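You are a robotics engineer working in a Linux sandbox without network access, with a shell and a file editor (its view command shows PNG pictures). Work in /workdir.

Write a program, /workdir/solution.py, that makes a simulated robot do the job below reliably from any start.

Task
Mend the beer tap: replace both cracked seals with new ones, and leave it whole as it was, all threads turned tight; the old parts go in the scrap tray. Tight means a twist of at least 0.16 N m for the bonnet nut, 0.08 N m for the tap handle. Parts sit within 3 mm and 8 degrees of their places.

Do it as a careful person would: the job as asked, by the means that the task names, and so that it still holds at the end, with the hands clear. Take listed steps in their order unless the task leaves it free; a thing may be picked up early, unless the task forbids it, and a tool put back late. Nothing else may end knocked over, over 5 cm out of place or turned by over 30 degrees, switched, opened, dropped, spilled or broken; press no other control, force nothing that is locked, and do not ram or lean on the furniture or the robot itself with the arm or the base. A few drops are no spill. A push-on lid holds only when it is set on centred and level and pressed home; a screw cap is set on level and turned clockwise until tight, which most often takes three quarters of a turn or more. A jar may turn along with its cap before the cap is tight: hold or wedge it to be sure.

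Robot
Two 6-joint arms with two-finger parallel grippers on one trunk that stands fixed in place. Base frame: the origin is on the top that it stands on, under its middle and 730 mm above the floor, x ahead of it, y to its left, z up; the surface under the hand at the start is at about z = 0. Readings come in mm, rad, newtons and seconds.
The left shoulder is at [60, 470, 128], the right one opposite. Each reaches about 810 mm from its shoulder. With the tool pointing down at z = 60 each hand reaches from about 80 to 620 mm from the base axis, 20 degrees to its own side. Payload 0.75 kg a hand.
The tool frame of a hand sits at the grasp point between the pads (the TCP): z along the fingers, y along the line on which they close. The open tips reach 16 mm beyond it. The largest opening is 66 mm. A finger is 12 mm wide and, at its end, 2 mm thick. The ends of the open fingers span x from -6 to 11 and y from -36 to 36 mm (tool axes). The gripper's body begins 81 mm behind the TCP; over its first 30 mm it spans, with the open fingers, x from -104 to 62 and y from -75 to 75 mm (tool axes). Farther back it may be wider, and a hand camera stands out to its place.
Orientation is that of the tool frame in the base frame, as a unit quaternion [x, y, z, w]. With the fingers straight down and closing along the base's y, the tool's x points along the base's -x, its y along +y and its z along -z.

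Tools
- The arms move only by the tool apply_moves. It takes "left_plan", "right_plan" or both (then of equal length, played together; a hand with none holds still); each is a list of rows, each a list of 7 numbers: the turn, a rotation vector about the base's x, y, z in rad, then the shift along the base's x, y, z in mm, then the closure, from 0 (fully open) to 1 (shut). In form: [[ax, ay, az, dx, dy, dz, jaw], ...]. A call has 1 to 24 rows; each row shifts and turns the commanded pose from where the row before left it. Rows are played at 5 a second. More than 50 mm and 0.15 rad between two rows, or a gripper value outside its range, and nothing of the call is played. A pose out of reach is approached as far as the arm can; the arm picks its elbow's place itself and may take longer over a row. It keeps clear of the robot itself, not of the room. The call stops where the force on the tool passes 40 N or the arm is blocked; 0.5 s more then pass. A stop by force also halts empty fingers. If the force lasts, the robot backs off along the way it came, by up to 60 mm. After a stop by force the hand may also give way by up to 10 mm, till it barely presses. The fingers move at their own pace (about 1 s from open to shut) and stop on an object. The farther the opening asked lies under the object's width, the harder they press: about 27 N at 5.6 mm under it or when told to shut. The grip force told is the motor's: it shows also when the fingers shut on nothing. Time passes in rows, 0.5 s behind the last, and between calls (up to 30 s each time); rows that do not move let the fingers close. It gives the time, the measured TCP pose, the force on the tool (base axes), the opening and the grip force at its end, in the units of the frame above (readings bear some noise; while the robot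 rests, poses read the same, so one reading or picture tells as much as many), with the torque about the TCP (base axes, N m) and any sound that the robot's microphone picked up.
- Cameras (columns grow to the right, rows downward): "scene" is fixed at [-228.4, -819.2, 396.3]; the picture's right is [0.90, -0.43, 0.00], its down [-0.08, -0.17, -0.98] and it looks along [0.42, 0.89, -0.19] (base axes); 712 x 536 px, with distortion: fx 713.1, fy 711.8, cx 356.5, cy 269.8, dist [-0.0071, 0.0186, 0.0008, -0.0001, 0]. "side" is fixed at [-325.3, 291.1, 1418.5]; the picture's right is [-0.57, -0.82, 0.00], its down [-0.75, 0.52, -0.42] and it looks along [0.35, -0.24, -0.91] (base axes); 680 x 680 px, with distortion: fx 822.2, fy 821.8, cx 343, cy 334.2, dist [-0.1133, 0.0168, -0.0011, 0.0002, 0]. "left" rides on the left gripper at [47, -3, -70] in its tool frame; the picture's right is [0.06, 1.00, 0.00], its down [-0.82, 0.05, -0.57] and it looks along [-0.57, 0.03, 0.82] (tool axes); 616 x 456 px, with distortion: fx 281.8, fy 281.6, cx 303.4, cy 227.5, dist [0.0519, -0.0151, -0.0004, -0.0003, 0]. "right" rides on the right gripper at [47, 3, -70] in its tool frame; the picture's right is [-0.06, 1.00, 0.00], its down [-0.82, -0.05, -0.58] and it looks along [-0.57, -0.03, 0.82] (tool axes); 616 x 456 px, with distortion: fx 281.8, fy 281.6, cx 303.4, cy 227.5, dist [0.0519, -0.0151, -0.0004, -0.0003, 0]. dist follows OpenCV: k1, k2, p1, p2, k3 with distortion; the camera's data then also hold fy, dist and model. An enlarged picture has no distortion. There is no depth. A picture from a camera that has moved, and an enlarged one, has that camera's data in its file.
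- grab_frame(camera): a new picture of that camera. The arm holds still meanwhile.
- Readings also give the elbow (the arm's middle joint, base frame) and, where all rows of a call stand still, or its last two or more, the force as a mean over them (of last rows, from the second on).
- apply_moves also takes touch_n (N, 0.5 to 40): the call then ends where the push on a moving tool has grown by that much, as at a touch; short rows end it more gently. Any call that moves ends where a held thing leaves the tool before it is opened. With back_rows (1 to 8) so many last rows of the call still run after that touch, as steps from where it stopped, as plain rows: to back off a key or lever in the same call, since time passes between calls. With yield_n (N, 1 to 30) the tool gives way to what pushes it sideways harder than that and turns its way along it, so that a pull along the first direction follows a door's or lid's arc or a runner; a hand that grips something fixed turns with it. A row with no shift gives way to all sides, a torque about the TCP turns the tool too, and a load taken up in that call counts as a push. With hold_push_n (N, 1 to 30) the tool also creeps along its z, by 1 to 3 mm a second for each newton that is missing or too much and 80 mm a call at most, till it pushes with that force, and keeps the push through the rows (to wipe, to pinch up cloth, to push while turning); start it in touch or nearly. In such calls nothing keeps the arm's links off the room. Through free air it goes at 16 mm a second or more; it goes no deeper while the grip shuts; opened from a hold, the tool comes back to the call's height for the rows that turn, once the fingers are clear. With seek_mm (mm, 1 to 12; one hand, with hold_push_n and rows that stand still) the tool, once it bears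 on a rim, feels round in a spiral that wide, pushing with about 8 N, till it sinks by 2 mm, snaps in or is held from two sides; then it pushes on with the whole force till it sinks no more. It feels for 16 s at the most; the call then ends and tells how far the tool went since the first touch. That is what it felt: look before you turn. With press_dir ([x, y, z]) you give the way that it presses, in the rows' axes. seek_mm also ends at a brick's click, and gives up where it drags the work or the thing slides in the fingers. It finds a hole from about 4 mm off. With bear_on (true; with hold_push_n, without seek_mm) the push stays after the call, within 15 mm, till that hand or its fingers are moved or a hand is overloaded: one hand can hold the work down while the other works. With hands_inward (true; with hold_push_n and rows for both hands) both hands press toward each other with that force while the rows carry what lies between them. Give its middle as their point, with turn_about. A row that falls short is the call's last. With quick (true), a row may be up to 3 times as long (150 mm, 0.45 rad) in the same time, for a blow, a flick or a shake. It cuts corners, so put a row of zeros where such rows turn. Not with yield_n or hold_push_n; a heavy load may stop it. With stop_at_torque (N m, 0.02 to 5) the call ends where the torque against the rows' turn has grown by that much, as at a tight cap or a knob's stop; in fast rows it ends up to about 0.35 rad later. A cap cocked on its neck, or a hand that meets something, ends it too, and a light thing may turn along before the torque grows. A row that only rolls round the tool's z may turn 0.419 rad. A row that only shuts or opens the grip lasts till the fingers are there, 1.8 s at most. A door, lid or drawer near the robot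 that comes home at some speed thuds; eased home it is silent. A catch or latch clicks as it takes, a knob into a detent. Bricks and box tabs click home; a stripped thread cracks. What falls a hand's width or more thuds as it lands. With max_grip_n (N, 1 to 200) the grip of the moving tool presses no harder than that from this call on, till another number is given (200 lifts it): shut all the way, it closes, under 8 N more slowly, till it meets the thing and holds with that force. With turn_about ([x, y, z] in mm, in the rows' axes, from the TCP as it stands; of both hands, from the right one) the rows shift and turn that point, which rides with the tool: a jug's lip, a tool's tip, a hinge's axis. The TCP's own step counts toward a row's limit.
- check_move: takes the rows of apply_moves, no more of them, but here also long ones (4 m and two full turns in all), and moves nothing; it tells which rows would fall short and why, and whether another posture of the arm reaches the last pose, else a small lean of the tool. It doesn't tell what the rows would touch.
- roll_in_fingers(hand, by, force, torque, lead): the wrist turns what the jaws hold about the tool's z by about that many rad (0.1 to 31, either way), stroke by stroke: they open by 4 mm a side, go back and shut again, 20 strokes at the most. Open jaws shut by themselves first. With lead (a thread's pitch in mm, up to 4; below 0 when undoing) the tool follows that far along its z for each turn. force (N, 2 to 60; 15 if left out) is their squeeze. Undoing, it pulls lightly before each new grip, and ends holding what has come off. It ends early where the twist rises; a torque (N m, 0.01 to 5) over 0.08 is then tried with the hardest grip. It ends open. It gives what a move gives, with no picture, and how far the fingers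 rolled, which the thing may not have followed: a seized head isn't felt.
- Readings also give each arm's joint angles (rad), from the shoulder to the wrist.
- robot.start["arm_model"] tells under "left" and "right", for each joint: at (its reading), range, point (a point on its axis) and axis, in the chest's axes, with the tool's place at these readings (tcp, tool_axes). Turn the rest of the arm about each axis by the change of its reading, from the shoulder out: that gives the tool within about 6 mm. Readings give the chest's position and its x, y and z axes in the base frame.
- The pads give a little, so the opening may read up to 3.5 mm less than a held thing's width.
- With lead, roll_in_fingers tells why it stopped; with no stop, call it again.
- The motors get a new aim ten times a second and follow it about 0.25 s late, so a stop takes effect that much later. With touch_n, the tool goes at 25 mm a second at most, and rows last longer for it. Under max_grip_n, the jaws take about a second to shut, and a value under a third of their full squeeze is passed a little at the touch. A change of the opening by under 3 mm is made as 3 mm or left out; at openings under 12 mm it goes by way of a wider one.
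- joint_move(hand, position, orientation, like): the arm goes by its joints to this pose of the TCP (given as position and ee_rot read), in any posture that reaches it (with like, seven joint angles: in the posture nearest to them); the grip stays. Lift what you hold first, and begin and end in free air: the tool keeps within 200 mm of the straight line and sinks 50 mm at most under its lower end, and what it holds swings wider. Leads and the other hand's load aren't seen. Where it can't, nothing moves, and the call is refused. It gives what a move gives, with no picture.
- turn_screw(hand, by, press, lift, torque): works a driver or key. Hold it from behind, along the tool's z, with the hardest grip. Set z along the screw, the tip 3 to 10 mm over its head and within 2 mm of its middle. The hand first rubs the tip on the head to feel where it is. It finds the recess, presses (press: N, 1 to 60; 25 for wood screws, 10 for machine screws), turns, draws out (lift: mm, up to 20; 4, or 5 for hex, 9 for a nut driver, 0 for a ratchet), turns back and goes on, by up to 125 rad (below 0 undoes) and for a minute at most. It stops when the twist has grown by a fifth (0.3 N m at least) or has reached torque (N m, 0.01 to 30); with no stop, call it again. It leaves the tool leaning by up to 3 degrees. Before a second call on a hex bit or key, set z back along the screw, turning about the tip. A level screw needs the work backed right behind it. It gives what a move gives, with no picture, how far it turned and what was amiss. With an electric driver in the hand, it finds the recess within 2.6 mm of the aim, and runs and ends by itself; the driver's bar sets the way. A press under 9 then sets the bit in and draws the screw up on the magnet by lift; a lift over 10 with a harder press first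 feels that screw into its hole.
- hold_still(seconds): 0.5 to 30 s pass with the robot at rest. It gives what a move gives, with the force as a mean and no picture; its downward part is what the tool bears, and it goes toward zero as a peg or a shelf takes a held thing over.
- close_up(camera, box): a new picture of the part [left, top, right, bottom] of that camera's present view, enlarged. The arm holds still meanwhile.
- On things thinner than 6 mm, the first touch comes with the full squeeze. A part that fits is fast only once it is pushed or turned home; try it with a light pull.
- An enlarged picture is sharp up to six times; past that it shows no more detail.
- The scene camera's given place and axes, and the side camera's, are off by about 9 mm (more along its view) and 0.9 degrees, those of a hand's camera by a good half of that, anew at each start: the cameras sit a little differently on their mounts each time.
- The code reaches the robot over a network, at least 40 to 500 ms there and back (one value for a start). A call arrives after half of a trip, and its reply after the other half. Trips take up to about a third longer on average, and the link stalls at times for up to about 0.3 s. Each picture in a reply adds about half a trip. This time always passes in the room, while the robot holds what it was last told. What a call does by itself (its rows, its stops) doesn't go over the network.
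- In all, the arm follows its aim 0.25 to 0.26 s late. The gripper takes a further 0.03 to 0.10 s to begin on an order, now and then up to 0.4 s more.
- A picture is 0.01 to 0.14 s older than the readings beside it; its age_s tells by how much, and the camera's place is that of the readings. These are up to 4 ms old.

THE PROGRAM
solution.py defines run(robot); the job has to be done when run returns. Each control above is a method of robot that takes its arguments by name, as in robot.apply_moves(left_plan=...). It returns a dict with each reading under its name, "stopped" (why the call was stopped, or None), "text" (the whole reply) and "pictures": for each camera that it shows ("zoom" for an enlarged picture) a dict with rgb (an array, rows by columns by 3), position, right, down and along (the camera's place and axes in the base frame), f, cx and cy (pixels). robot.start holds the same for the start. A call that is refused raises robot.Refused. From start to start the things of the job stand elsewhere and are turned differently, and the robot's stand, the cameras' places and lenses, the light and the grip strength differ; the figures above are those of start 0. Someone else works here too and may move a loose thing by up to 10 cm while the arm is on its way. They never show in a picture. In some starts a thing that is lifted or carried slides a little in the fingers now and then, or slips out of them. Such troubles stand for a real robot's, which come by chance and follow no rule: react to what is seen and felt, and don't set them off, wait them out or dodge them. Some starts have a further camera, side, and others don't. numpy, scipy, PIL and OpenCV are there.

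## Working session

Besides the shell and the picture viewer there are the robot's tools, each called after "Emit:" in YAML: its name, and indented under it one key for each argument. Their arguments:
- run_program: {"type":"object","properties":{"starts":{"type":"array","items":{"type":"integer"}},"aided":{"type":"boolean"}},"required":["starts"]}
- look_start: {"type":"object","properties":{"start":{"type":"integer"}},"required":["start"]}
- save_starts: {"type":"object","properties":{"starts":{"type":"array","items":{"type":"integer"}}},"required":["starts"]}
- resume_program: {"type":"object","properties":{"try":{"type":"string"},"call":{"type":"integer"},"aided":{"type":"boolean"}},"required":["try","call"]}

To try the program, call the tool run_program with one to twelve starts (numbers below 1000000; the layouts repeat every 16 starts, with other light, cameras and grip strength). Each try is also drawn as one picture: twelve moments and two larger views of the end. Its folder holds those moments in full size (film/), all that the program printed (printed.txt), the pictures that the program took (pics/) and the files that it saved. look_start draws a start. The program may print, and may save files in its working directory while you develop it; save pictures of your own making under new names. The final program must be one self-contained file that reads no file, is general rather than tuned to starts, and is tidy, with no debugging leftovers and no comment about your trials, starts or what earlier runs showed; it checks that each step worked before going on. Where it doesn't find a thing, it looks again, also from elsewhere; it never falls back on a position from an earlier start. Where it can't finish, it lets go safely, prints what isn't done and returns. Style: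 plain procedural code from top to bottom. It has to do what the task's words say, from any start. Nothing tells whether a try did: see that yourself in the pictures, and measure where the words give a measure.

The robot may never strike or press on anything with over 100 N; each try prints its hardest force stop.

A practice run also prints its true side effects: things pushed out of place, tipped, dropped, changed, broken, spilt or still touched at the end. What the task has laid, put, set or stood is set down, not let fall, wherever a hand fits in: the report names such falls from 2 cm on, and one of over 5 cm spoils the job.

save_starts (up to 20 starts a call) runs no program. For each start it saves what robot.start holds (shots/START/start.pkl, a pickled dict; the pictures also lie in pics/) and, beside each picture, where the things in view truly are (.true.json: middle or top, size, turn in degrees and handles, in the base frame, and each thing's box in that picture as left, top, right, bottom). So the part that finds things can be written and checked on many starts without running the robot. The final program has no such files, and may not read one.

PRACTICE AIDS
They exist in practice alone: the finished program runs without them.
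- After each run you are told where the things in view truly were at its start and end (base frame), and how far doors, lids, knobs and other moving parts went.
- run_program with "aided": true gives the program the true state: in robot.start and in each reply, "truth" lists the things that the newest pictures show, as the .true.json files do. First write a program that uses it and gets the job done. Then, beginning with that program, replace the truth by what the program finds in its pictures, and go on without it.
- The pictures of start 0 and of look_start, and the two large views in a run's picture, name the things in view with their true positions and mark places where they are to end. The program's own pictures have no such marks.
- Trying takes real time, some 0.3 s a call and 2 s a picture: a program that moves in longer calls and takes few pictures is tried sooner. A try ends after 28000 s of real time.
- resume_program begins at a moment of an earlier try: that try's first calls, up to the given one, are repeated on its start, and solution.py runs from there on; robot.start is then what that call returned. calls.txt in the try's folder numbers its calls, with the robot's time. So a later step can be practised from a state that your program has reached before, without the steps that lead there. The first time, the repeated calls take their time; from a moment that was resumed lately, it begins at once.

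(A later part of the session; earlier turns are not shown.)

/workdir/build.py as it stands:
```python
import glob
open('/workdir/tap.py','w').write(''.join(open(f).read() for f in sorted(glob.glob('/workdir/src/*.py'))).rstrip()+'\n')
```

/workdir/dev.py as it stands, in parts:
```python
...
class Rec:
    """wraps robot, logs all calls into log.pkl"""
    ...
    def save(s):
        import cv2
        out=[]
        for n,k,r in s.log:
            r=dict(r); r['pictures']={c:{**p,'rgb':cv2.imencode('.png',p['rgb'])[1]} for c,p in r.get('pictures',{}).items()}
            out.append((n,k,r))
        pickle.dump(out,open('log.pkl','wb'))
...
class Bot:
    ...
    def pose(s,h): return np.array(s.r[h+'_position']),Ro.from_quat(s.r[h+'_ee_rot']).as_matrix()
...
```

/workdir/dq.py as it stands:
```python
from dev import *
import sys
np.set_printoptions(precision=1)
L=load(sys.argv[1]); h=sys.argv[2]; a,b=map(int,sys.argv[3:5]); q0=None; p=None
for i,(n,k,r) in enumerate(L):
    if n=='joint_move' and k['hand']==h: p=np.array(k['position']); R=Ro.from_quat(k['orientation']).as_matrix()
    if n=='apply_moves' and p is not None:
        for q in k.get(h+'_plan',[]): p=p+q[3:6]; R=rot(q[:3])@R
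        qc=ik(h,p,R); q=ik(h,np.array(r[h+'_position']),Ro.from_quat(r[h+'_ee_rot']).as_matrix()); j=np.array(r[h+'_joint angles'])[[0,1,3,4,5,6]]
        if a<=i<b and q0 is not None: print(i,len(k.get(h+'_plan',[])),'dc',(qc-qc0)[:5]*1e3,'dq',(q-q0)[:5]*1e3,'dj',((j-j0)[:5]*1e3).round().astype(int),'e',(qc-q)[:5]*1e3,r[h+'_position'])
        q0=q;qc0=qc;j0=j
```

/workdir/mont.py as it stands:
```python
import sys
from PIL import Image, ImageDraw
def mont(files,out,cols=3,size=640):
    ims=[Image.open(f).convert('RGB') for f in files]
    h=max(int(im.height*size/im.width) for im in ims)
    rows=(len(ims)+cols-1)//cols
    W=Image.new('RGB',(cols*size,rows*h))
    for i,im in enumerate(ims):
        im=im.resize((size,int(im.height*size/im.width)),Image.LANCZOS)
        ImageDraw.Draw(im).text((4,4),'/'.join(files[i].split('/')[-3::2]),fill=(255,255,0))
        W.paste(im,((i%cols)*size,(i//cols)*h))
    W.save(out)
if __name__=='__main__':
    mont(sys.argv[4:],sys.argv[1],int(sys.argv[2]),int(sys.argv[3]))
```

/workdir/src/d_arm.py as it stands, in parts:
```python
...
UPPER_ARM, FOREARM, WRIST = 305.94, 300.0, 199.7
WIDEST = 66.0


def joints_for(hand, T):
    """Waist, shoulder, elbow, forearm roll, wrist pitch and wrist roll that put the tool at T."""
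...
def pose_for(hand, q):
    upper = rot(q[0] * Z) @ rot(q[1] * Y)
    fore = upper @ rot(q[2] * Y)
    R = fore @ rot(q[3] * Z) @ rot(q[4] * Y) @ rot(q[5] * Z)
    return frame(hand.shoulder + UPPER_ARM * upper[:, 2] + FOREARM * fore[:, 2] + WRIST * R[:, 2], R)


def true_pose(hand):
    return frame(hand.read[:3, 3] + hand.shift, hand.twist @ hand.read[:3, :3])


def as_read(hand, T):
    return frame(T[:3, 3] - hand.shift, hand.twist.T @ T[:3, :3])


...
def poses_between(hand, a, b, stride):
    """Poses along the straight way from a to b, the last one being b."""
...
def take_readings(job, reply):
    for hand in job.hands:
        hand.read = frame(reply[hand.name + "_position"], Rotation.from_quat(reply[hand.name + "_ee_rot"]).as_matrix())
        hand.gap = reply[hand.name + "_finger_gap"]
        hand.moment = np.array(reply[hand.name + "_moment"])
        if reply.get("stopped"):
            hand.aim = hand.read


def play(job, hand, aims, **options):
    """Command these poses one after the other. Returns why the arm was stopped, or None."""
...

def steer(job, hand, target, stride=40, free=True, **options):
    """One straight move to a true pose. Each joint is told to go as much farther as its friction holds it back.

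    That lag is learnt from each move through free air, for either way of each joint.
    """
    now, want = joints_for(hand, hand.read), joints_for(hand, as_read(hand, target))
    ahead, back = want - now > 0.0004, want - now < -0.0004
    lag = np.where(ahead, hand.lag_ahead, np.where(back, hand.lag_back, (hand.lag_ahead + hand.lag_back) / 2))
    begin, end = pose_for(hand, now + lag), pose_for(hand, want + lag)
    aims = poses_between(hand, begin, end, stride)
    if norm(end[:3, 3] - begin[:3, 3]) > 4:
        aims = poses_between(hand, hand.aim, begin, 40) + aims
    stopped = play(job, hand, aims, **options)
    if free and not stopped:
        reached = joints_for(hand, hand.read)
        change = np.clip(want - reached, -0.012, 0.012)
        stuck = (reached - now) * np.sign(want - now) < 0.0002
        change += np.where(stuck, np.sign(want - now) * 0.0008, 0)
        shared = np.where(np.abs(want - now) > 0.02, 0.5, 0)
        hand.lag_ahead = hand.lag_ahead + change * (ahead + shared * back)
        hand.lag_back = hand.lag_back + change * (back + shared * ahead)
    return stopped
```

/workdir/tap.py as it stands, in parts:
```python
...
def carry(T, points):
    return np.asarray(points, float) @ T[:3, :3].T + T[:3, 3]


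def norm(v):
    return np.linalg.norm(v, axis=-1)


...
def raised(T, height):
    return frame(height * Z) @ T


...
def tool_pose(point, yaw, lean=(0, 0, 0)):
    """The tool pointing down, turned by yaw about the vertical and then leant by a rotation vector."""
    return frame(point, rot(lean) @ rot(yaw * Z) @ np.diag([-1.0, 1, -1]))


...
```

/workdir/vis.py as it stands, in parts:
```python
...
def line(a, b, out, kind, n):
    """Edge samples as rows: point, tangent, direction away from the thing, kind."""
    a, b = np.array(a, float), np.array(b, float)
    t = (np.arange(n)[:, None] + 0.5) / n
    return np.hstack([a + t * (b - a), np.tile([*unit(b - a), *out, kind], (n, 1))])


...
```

View /workdir/tmp/m.png

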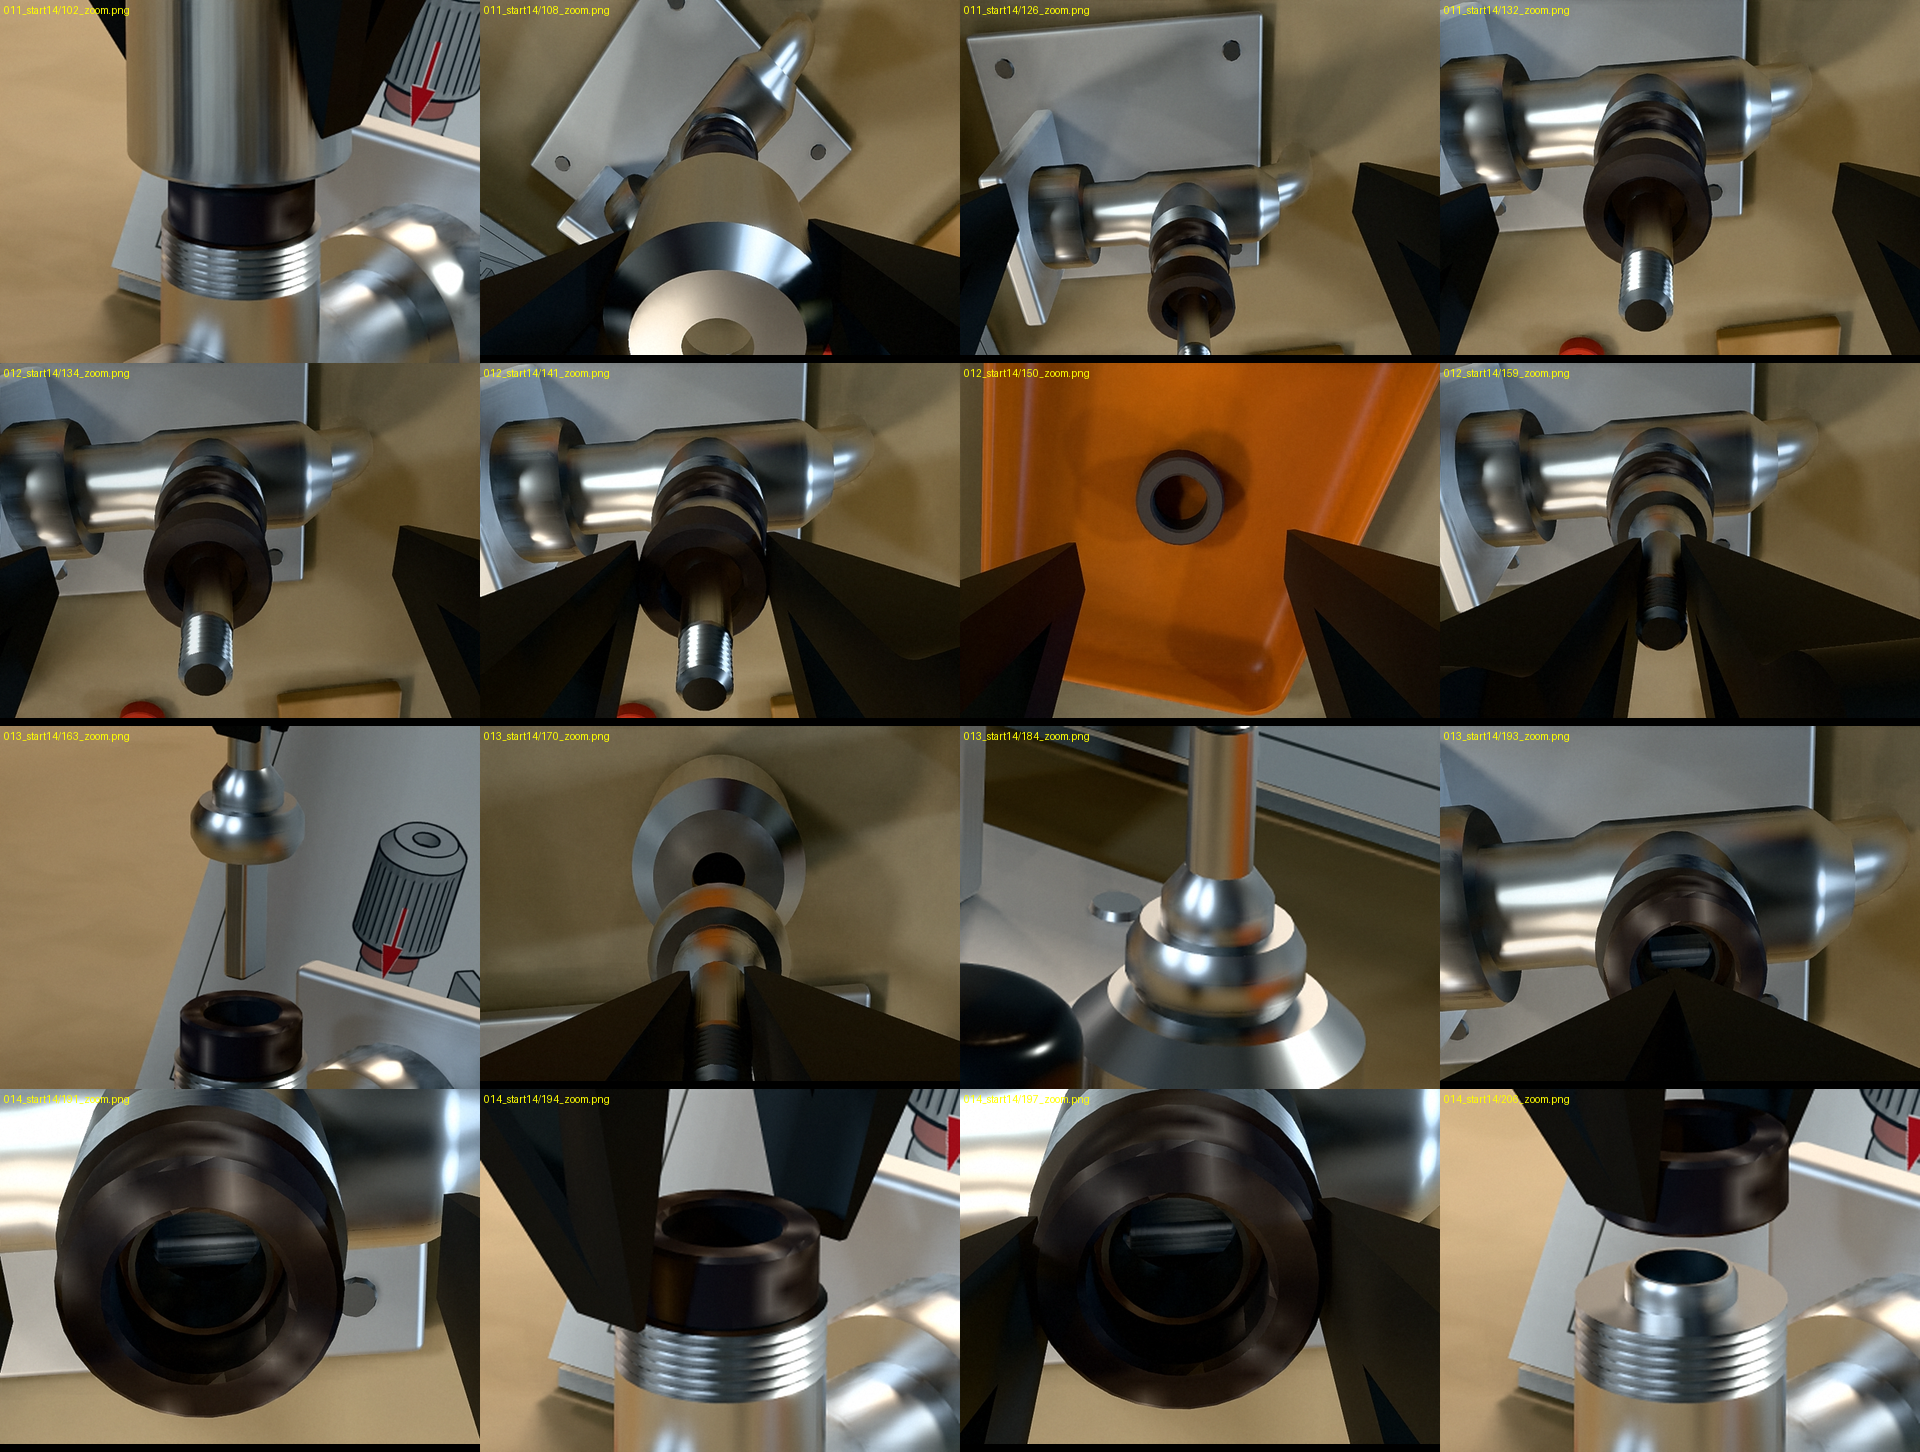

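```bash
cd /workdir; python - <<'EOF'
s=open('src/d_arm.py').read()
i=s.index('def steer(')
s=s[:i]+'''def drive_joints(job, hand, change, stride=40, **options):
    """Change the joints by this much, along a straight line. A joint that turns back first takes up its slack."""
    now = joints_for(hand, hand.read)
    way = np.where(np.abs(change) > 0.0003, np.sign(change), hand.way)
    begin = joints_for(hand, hand.aim) + (way - hand.way) * SLACK
    begin = np.clip(begin, now + SAG - 2 * SLACK - 0.008, now + SAG + 2 * SLACK + 0.008)
    hand.way = way
    a, b = pose_for(hand, begin), pose_for(hand, begin + change)
    return play(job, hand, poses_between(hand, hand.aim, a, 40) + poses_between(hand, a, b, stride) + [b], **options)


def steer(job, hand, target, stride=40, **options):
    """One straight move to a true pose."""
    change = joints_for(hand, as_read(hand, target)) - joints_for(hand, hand.read)
    return drive_joints(job, hand, change, stride, **options)


def trim(job, hand, target, tip=0.0, within=0.3):
    """Bring the point that lies tip along the tool's z over its target by the wrist alone, whose joints stick least."""
    for _ in range(6):
        miss = (carry(target, tip * Z) - carry(true_pose(hand), tip * Z))[:2]
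        if norm(miss) < within:
            break
        q = joints_for(hand, hand.read)
        J = np.array([carry(pose_for(hand, q + 0.001 * e), tip * Z) - carry(pose_for(hand, q), tip * Z) for e in np.eye(6)[3:5]]).T[:2] / 0.001
        swing = np.linalg.solve(J, miss)
        swing *= np.abs(swing) * norm(J.T) > 0.6 * within
        drive_joints(job, hand, np.r_[0, 0, 0, swing, 0])
        print('   t',np.round(swing*1e3,1),end='') if job.v else 0
    return norm(miss)
'''
s=s.replace('''WIDEST = 66.0
''','''WIDEST = 66.0
SAG = np.array([0, -12, -5, 0, -1, 0]) / 1000
SLACK = np.array([3, 8, 7, 1.5, 4.5, 3]) / 1000
''').replace('''            hand.aim = hand.read
''','''            hand.aim, hand.way = hand.read, np.clip(-SAG / SLACK, -1, 1)
''')
open('src/d_arm.py','w').write(s)
EOF
python build.py
cat > solution.py <<'EOF'
import sys; sys.path.insert(0,'/workdir')
from tap import *
import dev
def run(robot):
    robot=dev.Rec(robot)
    try: main(robot)
    finally: robot.save()
def main(robot):
    job=SimpleNamespace(v=0,robot=robot,hands=[SimpleNamespace(name=n,shoulder=np.array([60,s*470.,128]),s=s,shift=np.zeros(3),twist=np.eye(3),jaw=0,way=np.zeros(6)) for n,s in(('left',1),('right',-1))])
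    take_readings(job,robot.start)
    for h in job.hands:
        h.aim=tool_pose([230,h.s*350,335],0); take_readings(job,robot.joint_move(hand=h.name,position=h.aim[:3,3].tolist(),orientation=Rotation.from_matrix(h.aim[:3,:3]).as_quat().tolist()))
    rs=np.random.RandomState(1)
    for h in job.hands:
        def err(T): return true_pose(h)[:3,3]-T[:3,3]
        for i in range(4):
            T=tool_pose([130+rs.randn()*15,h.s*(170+rs.randn()*10),150+rs.randn()*15],0); out=[]
            steer(job,h,raised(T,20)); out.append(norm(err(raised(T,20))))
            steer(job,h,T,10); out.append(norm(err(T))); n=len(robot.log)
            trim(job,h,T); out.append(norm(err(T)[:2])); n=len(robot.log)-n
            o2=[];o3=[]
            for dz in (8,4,2,2):
                T=raised(T,-dz); steer(job,h,T,3); o2.append(err(T)); m=len(robot.log); trim(job,h,T); o3.append((float(np.round(norm(err(T)[:2]),1)),len(robot.log)-m))
            print(h.name[0],np.round(out,1),n,'|',np.round(norm(np.array(o2)[:,:2]),1),np.round(np.array(o2)[:,2],1),o3)
        steer(job,h,tool_pose([200,h.s*350,330],0))
EOF
```

```text
(no output)
```

Emit:
run_program:
  starts: [14,22,33]

```text
start 14: the program ran to its end; ended at 324 s after 254 calls; force stops 0; side effects: none; picture: runs/019_start14/film.png
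truly, at the start (base frame, mm): new seal middle [255.0, 259.0, 5.0], turned -88.0 degrees; tap lever middle [175.0, -50.0, 109.0], turned -90.0 degrees; new seal middle [227.0, 92.0, 5.0], turned -49.0 degrees; bonnet nut middle [175.0, -50.0, 103.0], turned -90.0 degrees; tap handle middle [175.0, -50.0, 175.0], turned -90.0 degrees; tap scrap top [193.0, -288.0, 4.0], turned -109.0 degrees; leaflet middle [399.0, -127.0, 133.0], turned -88.0 degrees; scrap tray middle [193.0, -288.0, 13.0], turned -109.0 degrees
truly, at the end (base frame, mm): new seal middle [255.0, 259.0, 5.0], turned -88.0 degrees; tap lever middle [175.0, -50.0, 109.0], turned -90.0 degrees; new seal middle [227.0, 92.0, 5.0], turned -49.0 degrees; bonnet nut middle [175.0, -50.0, 103.0], turned -90.0 degrees; tap handle middle [175.0, -50.0, 175.0], turned -90.0 degrees; tap scrap top [193.0, -288.0, 4.0], turned -109.0 degrees; scrap tray middle [193.0, -288.0, 13.0], turned -109.0 degrees; leaflet middle [399.0, -127.0, 133.0], turned -88.0 degrees; spares block middle [116.0, 138.0, 8.0], turned -86.0 degrees
l [4.5 2.3 0.2] 2 | [0.7 2.  3.  1.6] [0.9 0.3 1.7 1.7] [(2.4, 6), (1.6, 6), (0.8, 6), (0.8, 6)]
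l [2.8 1.2 0.2] 6 | [2.6 1.4 1.7 0.7] [1.4 1.6 1.1 0.8] [(0.3, 3), (0.3, 2), (0.8, 6), (0.3, 5)]
l [4.4 2.4 0.3] 5 | [2.1 1.4 2.3 1.7] [1.5 2.  1.7 1.7] [(0.5, 6), (1.7, 6), (0.3, 6), (0.9, 6)]
l [1.2 1.6 0.3] 4 | [1.2 3.5 1.7 1.5] [2.4 2.6 2.1 1.4] [(0.9, 6), (0.5, 6), (0.1, 3), (1.3, 6)]
r [8.  4.9 0.3] 4 | [1.9 1.2 2.2 2. ] [ 1.1  1.9  0.9 -0.7] [(0.6, 6), (1.4, 6), (0.1, 4), (0.4, 6)]
r [2.5 0.3 0.3] 0 | [0.7 0.5 0.9 2.2] [0.2 1.2 1.2 1.4] [(0.5, 6), (0.4, 6), (0.2, 6), (1.1, 6)]
r [4.  1.5 0.1] 5 | [0.6 1.2 1.1 0.5] [2.3 2.2 0.4 1. ] [(0.4, 6), (0.1, 6), (0.3, 2), (0.3, 4)]
r [3.7 0.9 1.2] 6 | [1.1 0.8 2.5 1.6] [2.  1.9 1.8 1.1] [(0.3, 5), (0.5, 6), (0.3, 4), (0.3, 6)]

start 22: the program ran to its end; ended at 286 s after 234 calls; force stops 0; side effects: none; picture: runs/019_start22/film.png
truly, at the start (base frame, mm): new seal middle [304.0, 284.0, 5.0], turned -72.0 degrees; tap lever middle [275.0, -50.0, 109.0], turned -90.0 degrees; new seal middle [174.0, 6.0, 5.0], turned -10.0 degrees; bonnet nut middle [275.0, -50.0, 103.0], turned -90.0 degrees; tap handle middle [275.0, -50.0, 175.0], turned -90.0 degrees; tap scrap top [292.0, -284.0, 4.0], turned -63.0 degrees; scrap tray middle [292.0, -284.0, 13.0], turned -63.0 degrees; leaflet middle [535.0, -81.0, 133.0], turned -76.0 degrees
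truly, at the end (base frame, mm): new seal middle [304.0, 284.0, 5.0], turned -72.0 degrees; tap lever middle [275.0, -50.0, 109.0], turned -90.0 degrees; new seal middle [174.0, 6.0, 5.0], turned -10.0 degrees; bonnet nut middle [275.0, -50.0, 103.0], turned -90.0 degrees; tap handle middle [275.0, -50.0, 175.0], turned -90.0 degrees; tap scrap top [292.0, -284.0, 4.0], turned -63.0 degrees; scrap tray middle [292.0, -284.0, 13.0], turned -63.0 degrees; spares block middle [190.0, 137.0, 8.0], turned -55.0 degrees
l [4.1 1.5 0.6] 6 | [1.9 0.3 1.1 2.2] [3.4 1.2 0.2 1.2] [(0.3, 1), (0.1, 6), (0.7, 6), (0.3, 2)]
l [2.6 1.9 0.6] 6 | [2.2 1.7 1.3 1.1] [2.1 1.4 0.6 1.9] [(0.3, 4), (0.5, 6), (1.3, 6), (1.1, 6)]
l [1.4 3.1 0.2] 5 | [1.3 1.3 0.7 1.6] [2.  2.1 0.9 1.9] [(0.1, 2), (0.5, 6), (0.3, 4), (0.6, 6)]
l [2.2 0.5 1.4] 6 | [0.8 2.6 2.3 1.2] [2.4 1.9 1.9 1.6] [(0.3, 5), (0.3, 3), (0.3, 2), (0.8, 6)]
r [4.7 4.  0.8] 6 | [1.2 1.2 1.5 1.2] [1.3 2.4 2.1 1.6] [(0.3, 6), (0.3, 3), (0.2, 5), (0.2, 5)]
r [2.4 1.7 0.4] 6 | [1.8 0.7 1.2 1.6] [1.7 1.1 1.1 2.4] [(0.1, 1), (0.2, 2), (0.2, 2), (0.9, 6)]
r [2.4 1.6 0.5] 6 | [2.4 2.4 0.7 1.1] [2.  2.2 1.4 0.7] [(0.2, 3), (0.3, 1), (0.2, 4), (0.5, 6)]
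r [2.6 1.8 0.4] 6 | [2.3 2.3 3.  3. ] [1.8 2.3 1.2 1.6] [(0.4, 6), (0.5, 6), (0.4, 6), (0.2, 2)]

start 33: the program ran to its end; ended at 383 s after 233 calls; force stops 0; side effects: none; picture: runs/019_start33/film.png
truly, at the start (base frame, mm): new seal middle [215.0, 105.0, 5.0], turned 67.0 degrees; tap lever middle [125.0, 0.0, 109.0], turned -90.0 degrees; new seal middle [203.0, -21.0, 13.0], turned -179.0 degrees; bonnet nut middle [125.0, 0.0, 103.0], turned -90.0 degrees; tap handle middle [125.0, 0.0, 175.0], turned -90.0 degrees; tap scrap top [190.0, -241.0, 4.0], turned -59.0 degrees; leaflet middle [411.0, 43.0, 133.0], turned -89.0 degrees; scrap tray middle [190.0, -241.0, 13.0], turned -59.0 degrees; spares block middle [201.0, 243.0, 8.0], turned -68.0 degrees
truly, at the end (base frame, mm): new seal middle [215.0, 105.0, 5.0], turned 67.0 degrees; tap lever middle [125.0, 0.0, 109.0], turned -90.0 degrees; new seal middle [203.0, -21.0, 13.0], turned -179.0 degrees; bonnet nut middle [125.0, 0.0, 103.0], turned -90.0 degrees; tap handle middle [125.0, 0.0, 175.0], turned -90.0 degrees; tap scrap top [190.0, -241.0, 4.0], turned -59.0 degrees; scrap tray middle [190.0, -241.0, 13.0], turned -59.0 degrees; spares block middle [201.0, 243.0, 8.0], turned -68.0 degrees; leaflet middle [411.0, 43.0, 133.0], turned -89.0 degrees
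l [5.2 2.5 0.3] 5 | [2.4 3.6 2.4 0.2] [2.8 1.5 3.3 0.4] [(0.5, 6), (0.3, 5), (0.3, 2), (0.2, 0)]
l [2.1 1.3 0.3] 1 | [1.9 1.2 1.4 2.2] [1.  1.4 1.1 1. ] [(0.5, 6), (0.8, 6), (0.3, 3), (0.0, 5)]
l [3.3 3.1 0.1] 5 | [2.1 1.6 1.7 2. ] [2.9 1.2 1.6 1.5] [(0.8, 6), (0.3, 6), (0.9, 6), (1.8, 6)]
l [5.6 2.5 0.1] 2 | [1.2 2.2 2.2 1.6] [0.6 1.6 1.5 0.2] [(0.9, 6), (0.5, 6), (0.5, 6), (1.8, 6)]
r [4.1 2.6 1.3] 6 | [1.1 1.7 2.8 1.6] [ 3.1 -0.3  0.4 -0.6] [(0.5, 6), (0.1, 2), (0.2, 6), (1.0, 6)]
r [3.2 1.1 0.3] 4 | [2.4 1.7 1.3 1.6] [1.9 1.2 1.  0.2] [(0.3, 1), (0.3, 2), (0.3, 2), (0.3, 5)]
r [6.  3.  0.8] 6 | [3.7 3.7 2.2 1.1] [ 2.1  0.7  2.4 -0.2] [(0.7, 6), (0.1, 5), (0.2, 3), (0.5, 6)]
r [0.9 2.1 0.8] 6 | [1.4 1.7 2.  1.7] [1.  1.  0.9 1.5] [(0.2, 4), (0.1, 2), (0.2, 6), (0.3, 3)]
```

```bash
cd /workdir; python dq.py runs/019_start14 left 3 45
```

```text
4 4 dc [  8.6  14.6  41.   -0.3 -70.1] dq [ -0.3  18.3  30.1   4.9 -60.3] dj [  0  18  30  -5 -61] e [  1.9  -8.3   8.2  -0.3 -11.5] [154.8, 162.7, 144.0]
5 3 dc [ 0.   0.   0.  -0.  15.3] dq [-0.5  0.9  8.5  1.1  0.8] dj [ 0  1 10  0  0] e [ 2.3 -9.2 -0.3 -1.4  3. ] [154.1, 165.2, 141.3]
6 3 dc [ -0.    0.    0.    0.  -15.7] dq [-0.6  1.2  0.   0.8 -5.6] dj [ 0  0  0  0 -7] e [  2.9 -10.4  -0.3  -2.2  -7.1] [154.4, 164.1, 140.9]
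7 5 dc [  3.9   2.5  21.1 -10.1 -32. ] dq [  3.1  -0.8  21.6  -8.9 -34.9] dj [ -2   0  21   8 -35] e [ 3.7 -7.1 -0.7 -3.3 -4.2] [153.9, 163.3, 135.0]
8 3 dc [ 0.   0.  -0.   6.3 11.1] dq [0.7 0.3 4.2 0.5 3.7] dj [ 0  0  5 -1  3] e [ 3.1 -7.4 -5.   2.5  3.2] [153.6, 165.3, 133.7]
9 3 dc [  0.    0.    0.    1.7 -16.9] dq [  1.2  -1.1   3.    2.3 -15.2] dj [ -1   0   2   0 -12] e [ 1.9 -6.4 -8.   1.8  1.5] [155.0, 163.5, 133.2]
10 3 dc [ 0.  -0.  -0.  -5.6 11.8] dq [ 0.6 -0.1 -0.7 -0.1  7.1] dj [ 0  0  0 -2  7] e [ 1.3 -6.3 -7.3 -3.6  6.2] [154.8, 164.7, 133.4]
11 3 dc [  0.    0.    0.   -3.5 -12.3] dq [-0.3 -0.6  2.2 -1.3 -5.3] dj [ 0  0  0  2 -3] e [ 1.6 -5.7 -9.4 -5.9 -0.7] [154.6, 164.2, 133.0]
12 3 dc [ 0.   0.   0.  -1.7 -1.2] dq [-0.1  0.2 -0.5 -6.6 -6.1] dj [ 0  0  0  5 -9] e [ 1.7 -5.9 -8.9 -1.   4.2] [153.8, 162.5, 133.1]
13 3 dc [ 0.   0.  -0.   8.1 14.8] dq [ 0.1  0.8 -0.6  8.3 18.3] dj [ 0  0  0 -7 19] e [ 1.6 -6.6 -8.3 -1.3  0.7] [154.3, 166.3, 133.0]
14 4 dc [ -7.3   8.2   1.   -4.3 -22.1] dq [ -7.6   7.5   0.7  -0.4 -16.4] dj [  7   9   0   0 -16] e [ 1.9 -5.9 -8.  -5.1 -5. ] [152.8, 162.6, 130.4]
15 3 dc [ 0.   0.  -0.  13.  12.9] dq [-0.8  0.4 -0.5  2.  -0.5] dj [ 0  0  0 -2 -1] e [ 2.7 -6.4 -7.5  5.8  8.4] [153.0, 162.4, 130.4]
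16 3 dc [0.  0.  0.  9.2 5.2] dq [ 1.   1.3 -0.4 15.9  7.1] dj [  0   0   0 -15   7] e [ 1.7 -7.7 -7.2 -0.8  6.5] [155.8, 164.6, 130.1]
17 3 dc [  0.    0.    0.  -11.4 -10.4] dq [-1.4  0.1 -0.5 -8.8  0.8] dj [ 0  0  0 10  0] e [ 3.  -7.8 -6.6 -3.4 -4.7] [153.8, 164.0, 130.2]
18 3 dc [ 0.   0.   0.   5.7 -1.4] dq [ 3.1 -0.5  0.2  2.  -0.3] dj [-2  0  0 -5  0] e [-0.  -7.3 -6.8  0.2 -5.8] [155.1, 164.4, 130.3]
19 3 dc [ 0.  -0.   0.  -7.5 -1.4] dq [-3.6 -0.1  0.1  0.8 -4.4] dj [ 3  0  0  0 -4] e [ 3.6 -7.2 -6.9 -8.1 -2.8] [154.4, 163.3, 130.3]
20 3 dc [ 0.   0.   0.  -0.  11.8] dq [-0.5 -1.4  1.9 -4.9  5. ] dj [0 0 0 7 5] e [ 4.1 -5.8 -8.8 -3.2  4. ] [152.9, 164.5, 130.2]
21 3 dc [ 14.5   3.1   4.   -7.9 -20.1] dq [ 16.4   2.3  -1.2  -7.8 -11.5] dj [-15   0   2   7 -14] e [ 2.2 -5.  -3.7 -3.3 -4.7] [157.3, 163.1, 129.8]
22 3 dc [  0.    0.    0.  -13.7  17.2] dq [ -0.1  -0.    2.2 -13.   12.2] dj [ 0  0  2 12 14] e [ 2.3 -5.  -5.9 -4.   0.3] [154.0, 165.3, 129.2]
23 3 dc [  0.    0.    0.   -0.  -16.3] dq [  0.1  -0.5  -0.1  -0.5 -13.9] dj [  0   0   0   2 -15] e [ 2.2 -4.4 -5.8 -3.5 -2.1] [154.8, 162.6, 129.4]
24 3 dc [ 0.   0.   0.   0.  15.8] dq [ 0.7 -0.   0.4 -0.8 10.4] dj [ 0  0  0  0 10] e [ 1.5 -4.4 -6.1 -2.7  3.3] [154.2, 164.7, 129.3]
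25 3 dc [  0.    0.    0.   -0.  -13.2] dq [ 4.  -0.1  0.8 -2.6 -8.3] dj [-4  0  0  1 -5] e [-2.5 -4.3 -7.  -0.1 -1.6] [155.4, 163.6, 129.1]
26 3 dc [ 0.   0.   0.  -4.8 12. ] dq [ 0.7 -0.   0.5 -6.8  5.8] dj [0 0 0 6 5] e [-3.2 -4.3 -7.4  1.9  4.6] [154.0, 164.5, 129.0]
27 3 dc [  0.    0.    0.   -0.  -12.5] dq [-0.9  1.8 -1.7  0.7 -4.5] dj [ 0  0  1  0 -7] e [-2.4 -6.1 -5.7  1.2 -3.4] [154.3, 163.1, 128.9]
28 3 dc [-18.4   2.    7.6  25.9  -8.1] dq [-15.7   1.3   2.3  23.7  -6.5] dj [ 16   4   0 -23  -3] e [-5.2 -5.4 -0.5  3.4 -5. ] [153.9, 162.4, 127.8]
29 3 dc [ 0.   0.   0.   4.7 15.4] dq [-3.8  1.   3.5  7.2  3.9] dj [ 2  0  4 -5  1] e [-1.4 -6.4 -3.9  1.   6.5] [153.5, 164.2, 126.5]
30 3 dc [  0.    0.   -0.    3.9 -11.8] dq [-0.2  0.8 -0.2  2.1 -1.2] dj [ 1  0  2 -5 -1] e [-1.2 -7.2 -3.7  2.8 -4.1] [153.9, 164.0, 126.3]
31 3 dc [ 0.  -0.   0.   2.2 -1.2] dq [-0.3  0.   0.3  0.  -0.3] dj [ 0  0  0  0 -2] e [-0.9 -7.3 -4.   5.  -5. ] [153.8, 164.0, 126.2]
32 3 dc [ 0.   0.   0.   2.7 -1.4] dq [-0.1 -0.9  0.4  5.5 -3.1] dj [ 0  0  0 -6 -2] e [-0.8 -6.3 -4.4  2.2 -3.2] [154.9, 163.8, 126.4]
33 3 dc [ 0.  -0.   0.  -5.6 10.2] dq [ 0.1  0.1  1.  -0.2  5.2] dj [0 0 0 2 7] e [-0.9 -6.4 -5.4 -3.2  1.7] [154.5, 165.1, 126.1]
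34 3 dc [  0.    0.    0.   -2.5 -14.7] dq [  0.3   0.3   0.3  -3.  -10.2] dj [  0   0   0   2 -10] e [-1.2 -6.7 -5.7 -2.6 -2.8] [154.6, 163.1, 125.9]
35 4 dc [-108.9 -103.9   62.1  -12.3   38.3] dq [-109.2  -94.8   59.4  -11.4   32.6] dj [109 -95  59  12  31] e [ -0.9 -15.8  -3.   -3.6   2.9] [114.0, 178.6, 138.3]
36 5 dc [  6.3  47.8  47.9  -0.9 -82.4] dq [  2.   32.1  48.9  -2.1 -80.7] dj [ -2  34  47   2 -78] e [ 3.4 -0.2 -4.  -2.4  1.1] [114.4, 177.6, 115.1]
37 3 dc [ 0.   0.   0.  -1.6 14.6] dq [ 0.6  3.5 -0.8  0.3  9.5] dj [-2  1  2  0  7] e [ 2.8 -3.6 -3.2 -4.2  6.2] [114.3, 179.3, 114.3]
38 3 dc [  0.    0.   -0.   -2.8 -11.8] dq [-0.1 -0.1  3.3 -0.8 -7.2] dj [ 0  0  2  1 -6] e [ 2.9 -3.5 -6.5 -6.2  1.6] [114.2, 178.9, 113.4]
39 3 dc [ 0.   0.   0.  -1.8 -0.9] dq [ 0.1 -0.2  0.6 -0.  -0.4] dj [0 0 0 0 0] e [ 2.8 -3.4 -7.1 -8.   1. ] [114.2, 179.0, 113.3]
40 3 dc [ 0.   0.   0.  -1.9 -1.4] dq [ 2.   0.8  0.3 -7.7 -5.8] dj [-2  2  1  9 -7] e [ 0.9 -4.1 -7.4 -2.3  5.5] [113.6, 177.8, 113.0]
41 3 dc [ 0.   0.  -0.   5.5 12.9] dq [ 1.3  1.   0.1  5.4 14.3] dj [ 0  0  0 -7 16] e [-0.4 -5.1 -7.5 -2.2  4.1] [114.4, 180.9, 112.7]
42 3 dc [  0.    0.   -0.   -7.9 -19.6] dq [ 0.1  1.1 -0.9 -4.2 -9.7] dj [  0   0   0   4 -10] e [-0.5 -6.2 -6.6 -5.9 -5.8] [114.1, 178.6, 112.6]
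43 4 dc [-11.7   4.9  13.4  11.2 -21.7] dq [ -8.6   3.8   9.4   2.3 -23.8] dj [  9   5   9  -2 -25] e [-3.6 -5.1 -2.6  3.  -3.8] [112.3, 176.6, 108.9]
44 3 dc [ 0.   0.  -0.  10.8 17.7] dq [-0.9 -0.8  4.9  6.3  5. ] dj [ 0  0  4 -7  7] e [-2.7 -4.3 -7.5  7.5  8.8] [112.7, 179.3, 107.8]
```

```bash
cd /workdir; cat > solution.py <<'EOF'
import sys; sys.path.insert(0,'/workdir')
from tap import *
import dev
def run(robot):
    robot=dev.Rec(robot)
    try: main(robot)
    finally: robot.save()
def main(robot):
    job=SimpleNamespace(v=0,robot=robot,hands=[SimpleNamespace(name=n,shoulder=np.array([60,s*470.,128]),s=s,shift=np.zeros(3),twist=np.eye(3),jaw=0,way=np.zeros(6)) for n,s in(('left',1),('right',-1))])
    take_readings(job,robot.start)
    h=job.hands[1]
    h.aim=tool_pose([175,-100,300],0); take_readings(job,robot.joint_move(hand=h.name,position=h.aim[:3,3].tolist(),orientation=Rotation.from_matrix(h.aim[:3,:3]).as_quat().tolist()))
    def J(): return np.array(robot.log[-1][2]['right_joint angles'])[[0,1,3,4,5,6]]
    j0=J(); 
    for i in range(8): play(job,h,[h.aim]*2); print('still',np.round((J()-j0)*1e3).astype(int),h.read[:3,3])
    for j in (4,3,0,2):
        q=joints_for(h,h.aim); j0=J(); c=0; out=[]
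        for d in [2]*12+[0]*3+[-2]*20+[0]*3+[2]*8:
            c+=d; play(job,h,[pose_for(h,q+c*1e-3*np.eye(6)[j])]); out.append((c,int(round((J()-j0)[j]*1e3))))
        print(j,' '.join(f'{a}:{b}' for a,b in out),np.round((J()-j0)*1e3).astype(int))
EOF
```

```text
(no output)
```

Emit:
run_program:
  starts: [14]

```text
start 14: the program ran to its end; ended at 161 s after 193 calls; force stops 0; side effects: none; picture: runs/020_start14/film.png
truly, at the start (base frame, mm): new seal middle [255.0, 259.0, 5.0], turned -88.0 degrees; tap lever middle [175.0, -50.0, 109.0], turned -90.0 degrees; new seal middle [227.0, 92.0, 5.0], turned -49.0 degrees; bonnet nut middle [175.0, -50.0, 103.0], turned -90.0 degrees; tap handle middle [175.0, -50.0, 175.0], turned -90.0 degrees; tap scrap top [193.0, -288.0, 4.0], turned -109.0 degrees; leaflet middle [399.0, -127.0, 133.0], turned -88.0 degrees; scrap tray middle [193.0, -288.0, 13.0], turned -109.0 degrees
truly, at the end (base frame, mm): new seal middle [255.0, 259.0, 5.0], turned -88.0 degrees; tap lever middle [175.0, -50.0, 109.0], turned -90.0 degrees; new seal middle [227.0, 92.0, 5.0], turned -49.0 degrees; bonnet nut middle [175.0, -50.0, 103.0], turned -90.0 degrees; tap handle middle [175.0, -50.0, 175.0], turned -90.0 degrees; tap scrap top [193.0, -288.0, 4.0], turned -109.0 degrees; leaflet middle [399.0, -127.0, 133.0], turned -88.0 degrees; scrap tray middle [193.0, -288.0, 13.0], turned -109.0 degrees; spares block middle [116.0, 138.0, 8.0], turned -86.0 degrees
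still [0 0 0 0 0 0] [ 175.1 -101.6  294.1]
still [ 0  0 -2  0 -2  0] [ 175.1 -101.4  294.2]
still [ 0  0 -2  0 -2  0] [ 175.1 -101.3  294.2]
still [ 0  0 -2  0 -2  0] [ 174.9 -101.1  294.2]
still [ 0  0 -4  0 -2  0] [ 174.9 -101.   294.3]
still [ 0  2 -4  0 -2  0] [ 174.9 -100.9  294.3]
still [ 0  2 -4  0 -2  0] [ 174.9 -100.8  294.3]
still [ 0  2 -4  0 -2  0] [ 175.  -100.7  294.3]
4 2:0 4:4 6:4 8:4 10:4 12:4 14:4 16:14 18:16 20:16 22:19 24:21 24:21 24:21 24:21 22:21 20:21 18:21 16:19 14:19 12:14 10:14 8:14 6:12 4:5 2:5 0:5 -2:5 -4:5 -6:-9 -8:-9 -10:-9 -12:-9 -14:-9 -16:-23 -16:-23 -16:-21 -16:-21 -14:-21 -12:-21 -10:-21 -8:-12 -6:-10 -4:-10 -2:-10 0:-2 [-2  5 -2  5 -2  0]
3 2:0 4:0 6:0 8:0 10:7 12:8 14:8 16:8 18:15 20:15 22:15 24:15 24:15 24:15 24:15 22:15 20:15 18:15 16:15 14:15 12:15 10:15 8:8 6:8 4:8 2:8 0:1 -2:1 -4:1 -6:-5 -8:-5 -10:-5 -12:-12 -14:-12 -16:-12 -16:-12 -16:-12 -16:-12 -14:-12 -12:-12 -10:-12 -8:-12 -6:-12 -4:-5 -2:-5 0:-5 [ 0  0 -5 -5  4  2]
0 2:0 4:3 6:3 8:5 10:9 12:9 14:12 16:14 18:17 20:19 22:21 24:21 24:21 24:21 24:21 22:21 20:21 18:21 16:21 14:19 12:17 10:16 8:16 6:10 4:10 2:9 0:5 -2:5 -4:3 -6:0 -8:0 -10:-4 -12:-5 -14:-7 -16:-9 -16:-9 -16:-9 -16:-9 -14:-9 -12:-9 -10:-9 -8:-9 -6:-7 -4:-4 -2:-2 0:-2 [-2  0  4  0 -4  2]
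2 2:0 4:0 6:0 8:0 10:7 12:7 14:7 16:10 18:15 20:15 22:17 24:22 24:22 24:22 24:22 22:22 20:22 18:22 16:21 14:21 12:14 10:14 8:12 6:12 4:10 2:10 0:7 -2:7 -4:5 -6:0 -8:-4 -10:-4 -12:-4 -14:-9 -16:-13 -16:-13 -16:-14 -16:-14 -14:-14 -12:-14 -10:-13 -8:-13 -6:-13 -4:-13 -2:-7 0:-7 [ 2  0 -7  5  0 -4]
```

```bash
cd /workdir; cat > solution.py <<'EOF'
import sys; sys.path.insert(0,'/workdir')
from tap import *
import dev
def run(robot):
    robot=dev.Rec(robot)
    try: main(robot)
    finally: robot.save()
def main(robot):
    job=SimpleNamespace(v=0,robot=robot,hands=[SimpleNamespace(name=n,shoulder=np.array([60,s*470.,128]),s=s,shift=np.zeros(3),twist=np.eye(3),jaw=0,way=np.zeros(6)) for n,s in(('left',1),('right',-1))])
    take_readings(job,robot.start)
    h=job.hands[1]; rs=np.random.RandomState(0)
    h.aim=tool_pose([175,-100,300],0); take_readings(job,robot.joint_move(hand=h.name,position=h.aim[:3,3].tolist(),orientation=Rotation.from_matrix(h.aim[:3,:3]).as_quat().tolist()))
    play(job,h,poses_between(h,h.aim,tool_pose([130,-170,300],0),40)+poses_between(h,tool_pose([130,-170,300],0),tool_pose([130,-170,130],0),40))
    for name,up,n,kick,rest in (('A',12,1,0,0),('B',15,3,0,0),('C',12,1,1,0),('D',15,3,1,0),('E',20,2,1.5,1),('F',20,6,1.5,1),('G',8,2,1,1)):
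        E=[]
        for i in range(12):
            T=tool_pose([130+rs.randn()*1,-170+rs.randn()*1,130+rs.randn()],0)
            q=joints_for(h,raised(T,up))+kick*np.array([-.015,0,0,.023,0,0]); U=pose_for(h,q)
            q1=joints_for(h,T)
            play(job,h,[U,U,U]+[pose_for(h,q+(q1-q)*(k+1)/n) for k in range(n)]+[T]*rest)
            E.append(h.read[:3,3]-T[:3,3])
        E=np.array(E); print(name,np.round(E.mean(0),1),np.round(E.std(0),2),np.round(np.ptp(E,axis=0),1),np.round(U[:3,3]-T[:3,3],1))
EOF
```

```text
(no output)
```

Emit:
run_program:
  starts: [14,22]

```text
start 14: the program ran to its end; ended at 157 s after 86 calls; force stops 0; side effects: none; picture: runs/021_start14/film.png
truly, at the start (base frame, mm): new seal middle [255.0, 259.0, 5.0], turned -88.0 degrees; tap lever middle [175.0, -50.0, 109.0], turned -90.0 degrees; new seal middle [227.0, 92.0, 5.0], turned -49.0 degrees; bonnet nut middle [175.0, -50.0, 103.0], turned -90.0 degrees; tap handle middle [175.0, -50.0, 175.0], turned -90.0 degrees; tap scrap top [193.0, -288.0, 4.0], turned -109.0 degrees; leaflet middle [399.0, -127.0, 133.0], turned -88.0 degrees; scrap tray middle [193.0, -288.0, 13.0], turned -109.0 degrees
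truly, at the end (base frame, mm): new seal middle [255.0, 259.0, 5.0], turned -88.0 degrees; tap lever middle [175.0, -50.0, 109.0], turned -90.0 degrees; new seal middle [227.0, 92.0, 5.0], turned -49.0 degrees; bonnet nut middle [175.0, -50.0, 103.0], turned -90.0 degrees; tap handle middle [175.0, -50.0, 175.0], turned -90.0 degrees; tap scrap top [193.0, -288.0, 4.0], turned -109.0 degrees; scrap tray middle [193.0, -288.0, 13.0], turned -109.0 degrees; leaflet middle [399.0, -127.0, 133.0], turned -88.0 degrees; spares block middle [116.0, 138.0, 8.0], turned -86.0 degrees
A [ 0.5 -1.5 -1.6] [0.54 0.66 0.8 ] [1.9 2.1 2.4] [-0.  0. 12.]
B [ 0.1 -0.8 -0.7] [0.7  0.45 0.47] [2.7 1.6 1.5] [-0.  0. 15.]
C [-0.1 -1.3 -0.9] [0.32 0.37 0.72] [1.  1.4 2.7] [ 0.3 -0.  12. ]
D [ 0.5 -1.  -0.4] [0.49 0.35 0.69] [1.7 1.3 2.7] [ 0.2 -0.  15. ]
E [ 0.1 -1.4  0.5] [0.51 0.38 0.54] [1.5 1.4 2.1] [ 0.3  0.  20.1]
F [ 0.8 -0.7  0.3] [0.49 0.42 0.54] [1.6 1.6 2.3] [ 0.3  0.  20.1]
G [ 1.3 -0.5  0.3] [0.52 0.45 0.88] [1.5 1.6 3.3] [ 0.3 -0.   8. ]

start 22: the program ran to its end; ended at 152 s after 86 calls; force stops 0; side effects: none; picture: runs/021_start22/film.png
truly, at the start (base frame, mm): new seal middle [304.0, 284.0, 5.0], turned -72.0 degrees; tap lever middle [275.0, -50.0, 109.0], turned -90.0 degrees; new seal middle [174.0, 6.0, 5.0], turned -10.0 degrees; bonnet nut middle [275.0, -50.0, 103.0], turned -90.0 degrees; tap handle middle [275.0, -50.0, 175.0], turned -90.0 degrees; tap scrap top [292.0, -284.0, 4.0], turned -63.0 degrees; scrap tray middle [292.0, -284.0, 13.0], turned -63.0 degrees; leaflet middle [535.0, -81.0, 133.0], turned -76.0 degrees
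truly, at the end (base frame, mm): new seal middle [304.0, 284.0, 5.0], turned -72.0 degrees; tap lever middle [275.0, -50.0, 109.0], turned -90.0 degrees; new seal middle [174.0, 6.0, 5.0], turned -10.0 degrees; bonnet nut middle [275.0, -50.0, 103.0], turned -90.0 degrees; tap handle middle [275.0, -50.0, 175.0], turned -90.0 degrees; tap scrap top [292.0, -284.0, 4.0], turned -63.0 degrees; scrap tray middle [292.0, -284.0, 13.0], turned -63.0 degrees; spares block middle [190.0, 137.0, 8.0], turned -55.0 degrees; leaflet middle [535.0, -81.0, 133.0], turned -76.0 degrees
A [ 0.9 -0.7 -1.2] [0.4  0.53 0.97] [1.5 1.7 3.4] [-0.  0. 12.]
B [ 0.2 -0.7 -0.5] [0.59 0.36 0.56] [1.8 1.4 2.1] [-0.  0. 15.]
C [ 0.4 -0.7 -0.8] [0.46 0.6  1.16] [1.5 2.3 3.9] [ 0.3 -0.  12. ]
D [ 0.4 -0.7 -0.2] [0.45 0.42 0.81] [1.6 1.5 2.5] [ 0.2 -0.  15. ]
E [ 0.7 -0.9  0.6] [0.45 0.49 0.83] [1.8 1.6 3. ] [ 0.3  0.  20.1]
F [ 0.7 -0.5  0.9] [0.24 0.3  0.54] [0.7 1.  1.8] [ 0.3  0.  20.1]
G [ 1.  -0.2 -0.5] [0.49 0.43 1.21] [2.  1.5 3.9] [ 0.3 -0.   8. ]
```

```bash
cd /workdir; python mont.py tmp/m.png 3 640 shots/1/pics/000_scene.png shots/3/pics/000_scene.png shots/7/pics/000_scene.png shots/8/pics/000_scene.png shots/1/pics/000_side.png shots/8/pics/000_side.png
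```

```text
(no output)
```

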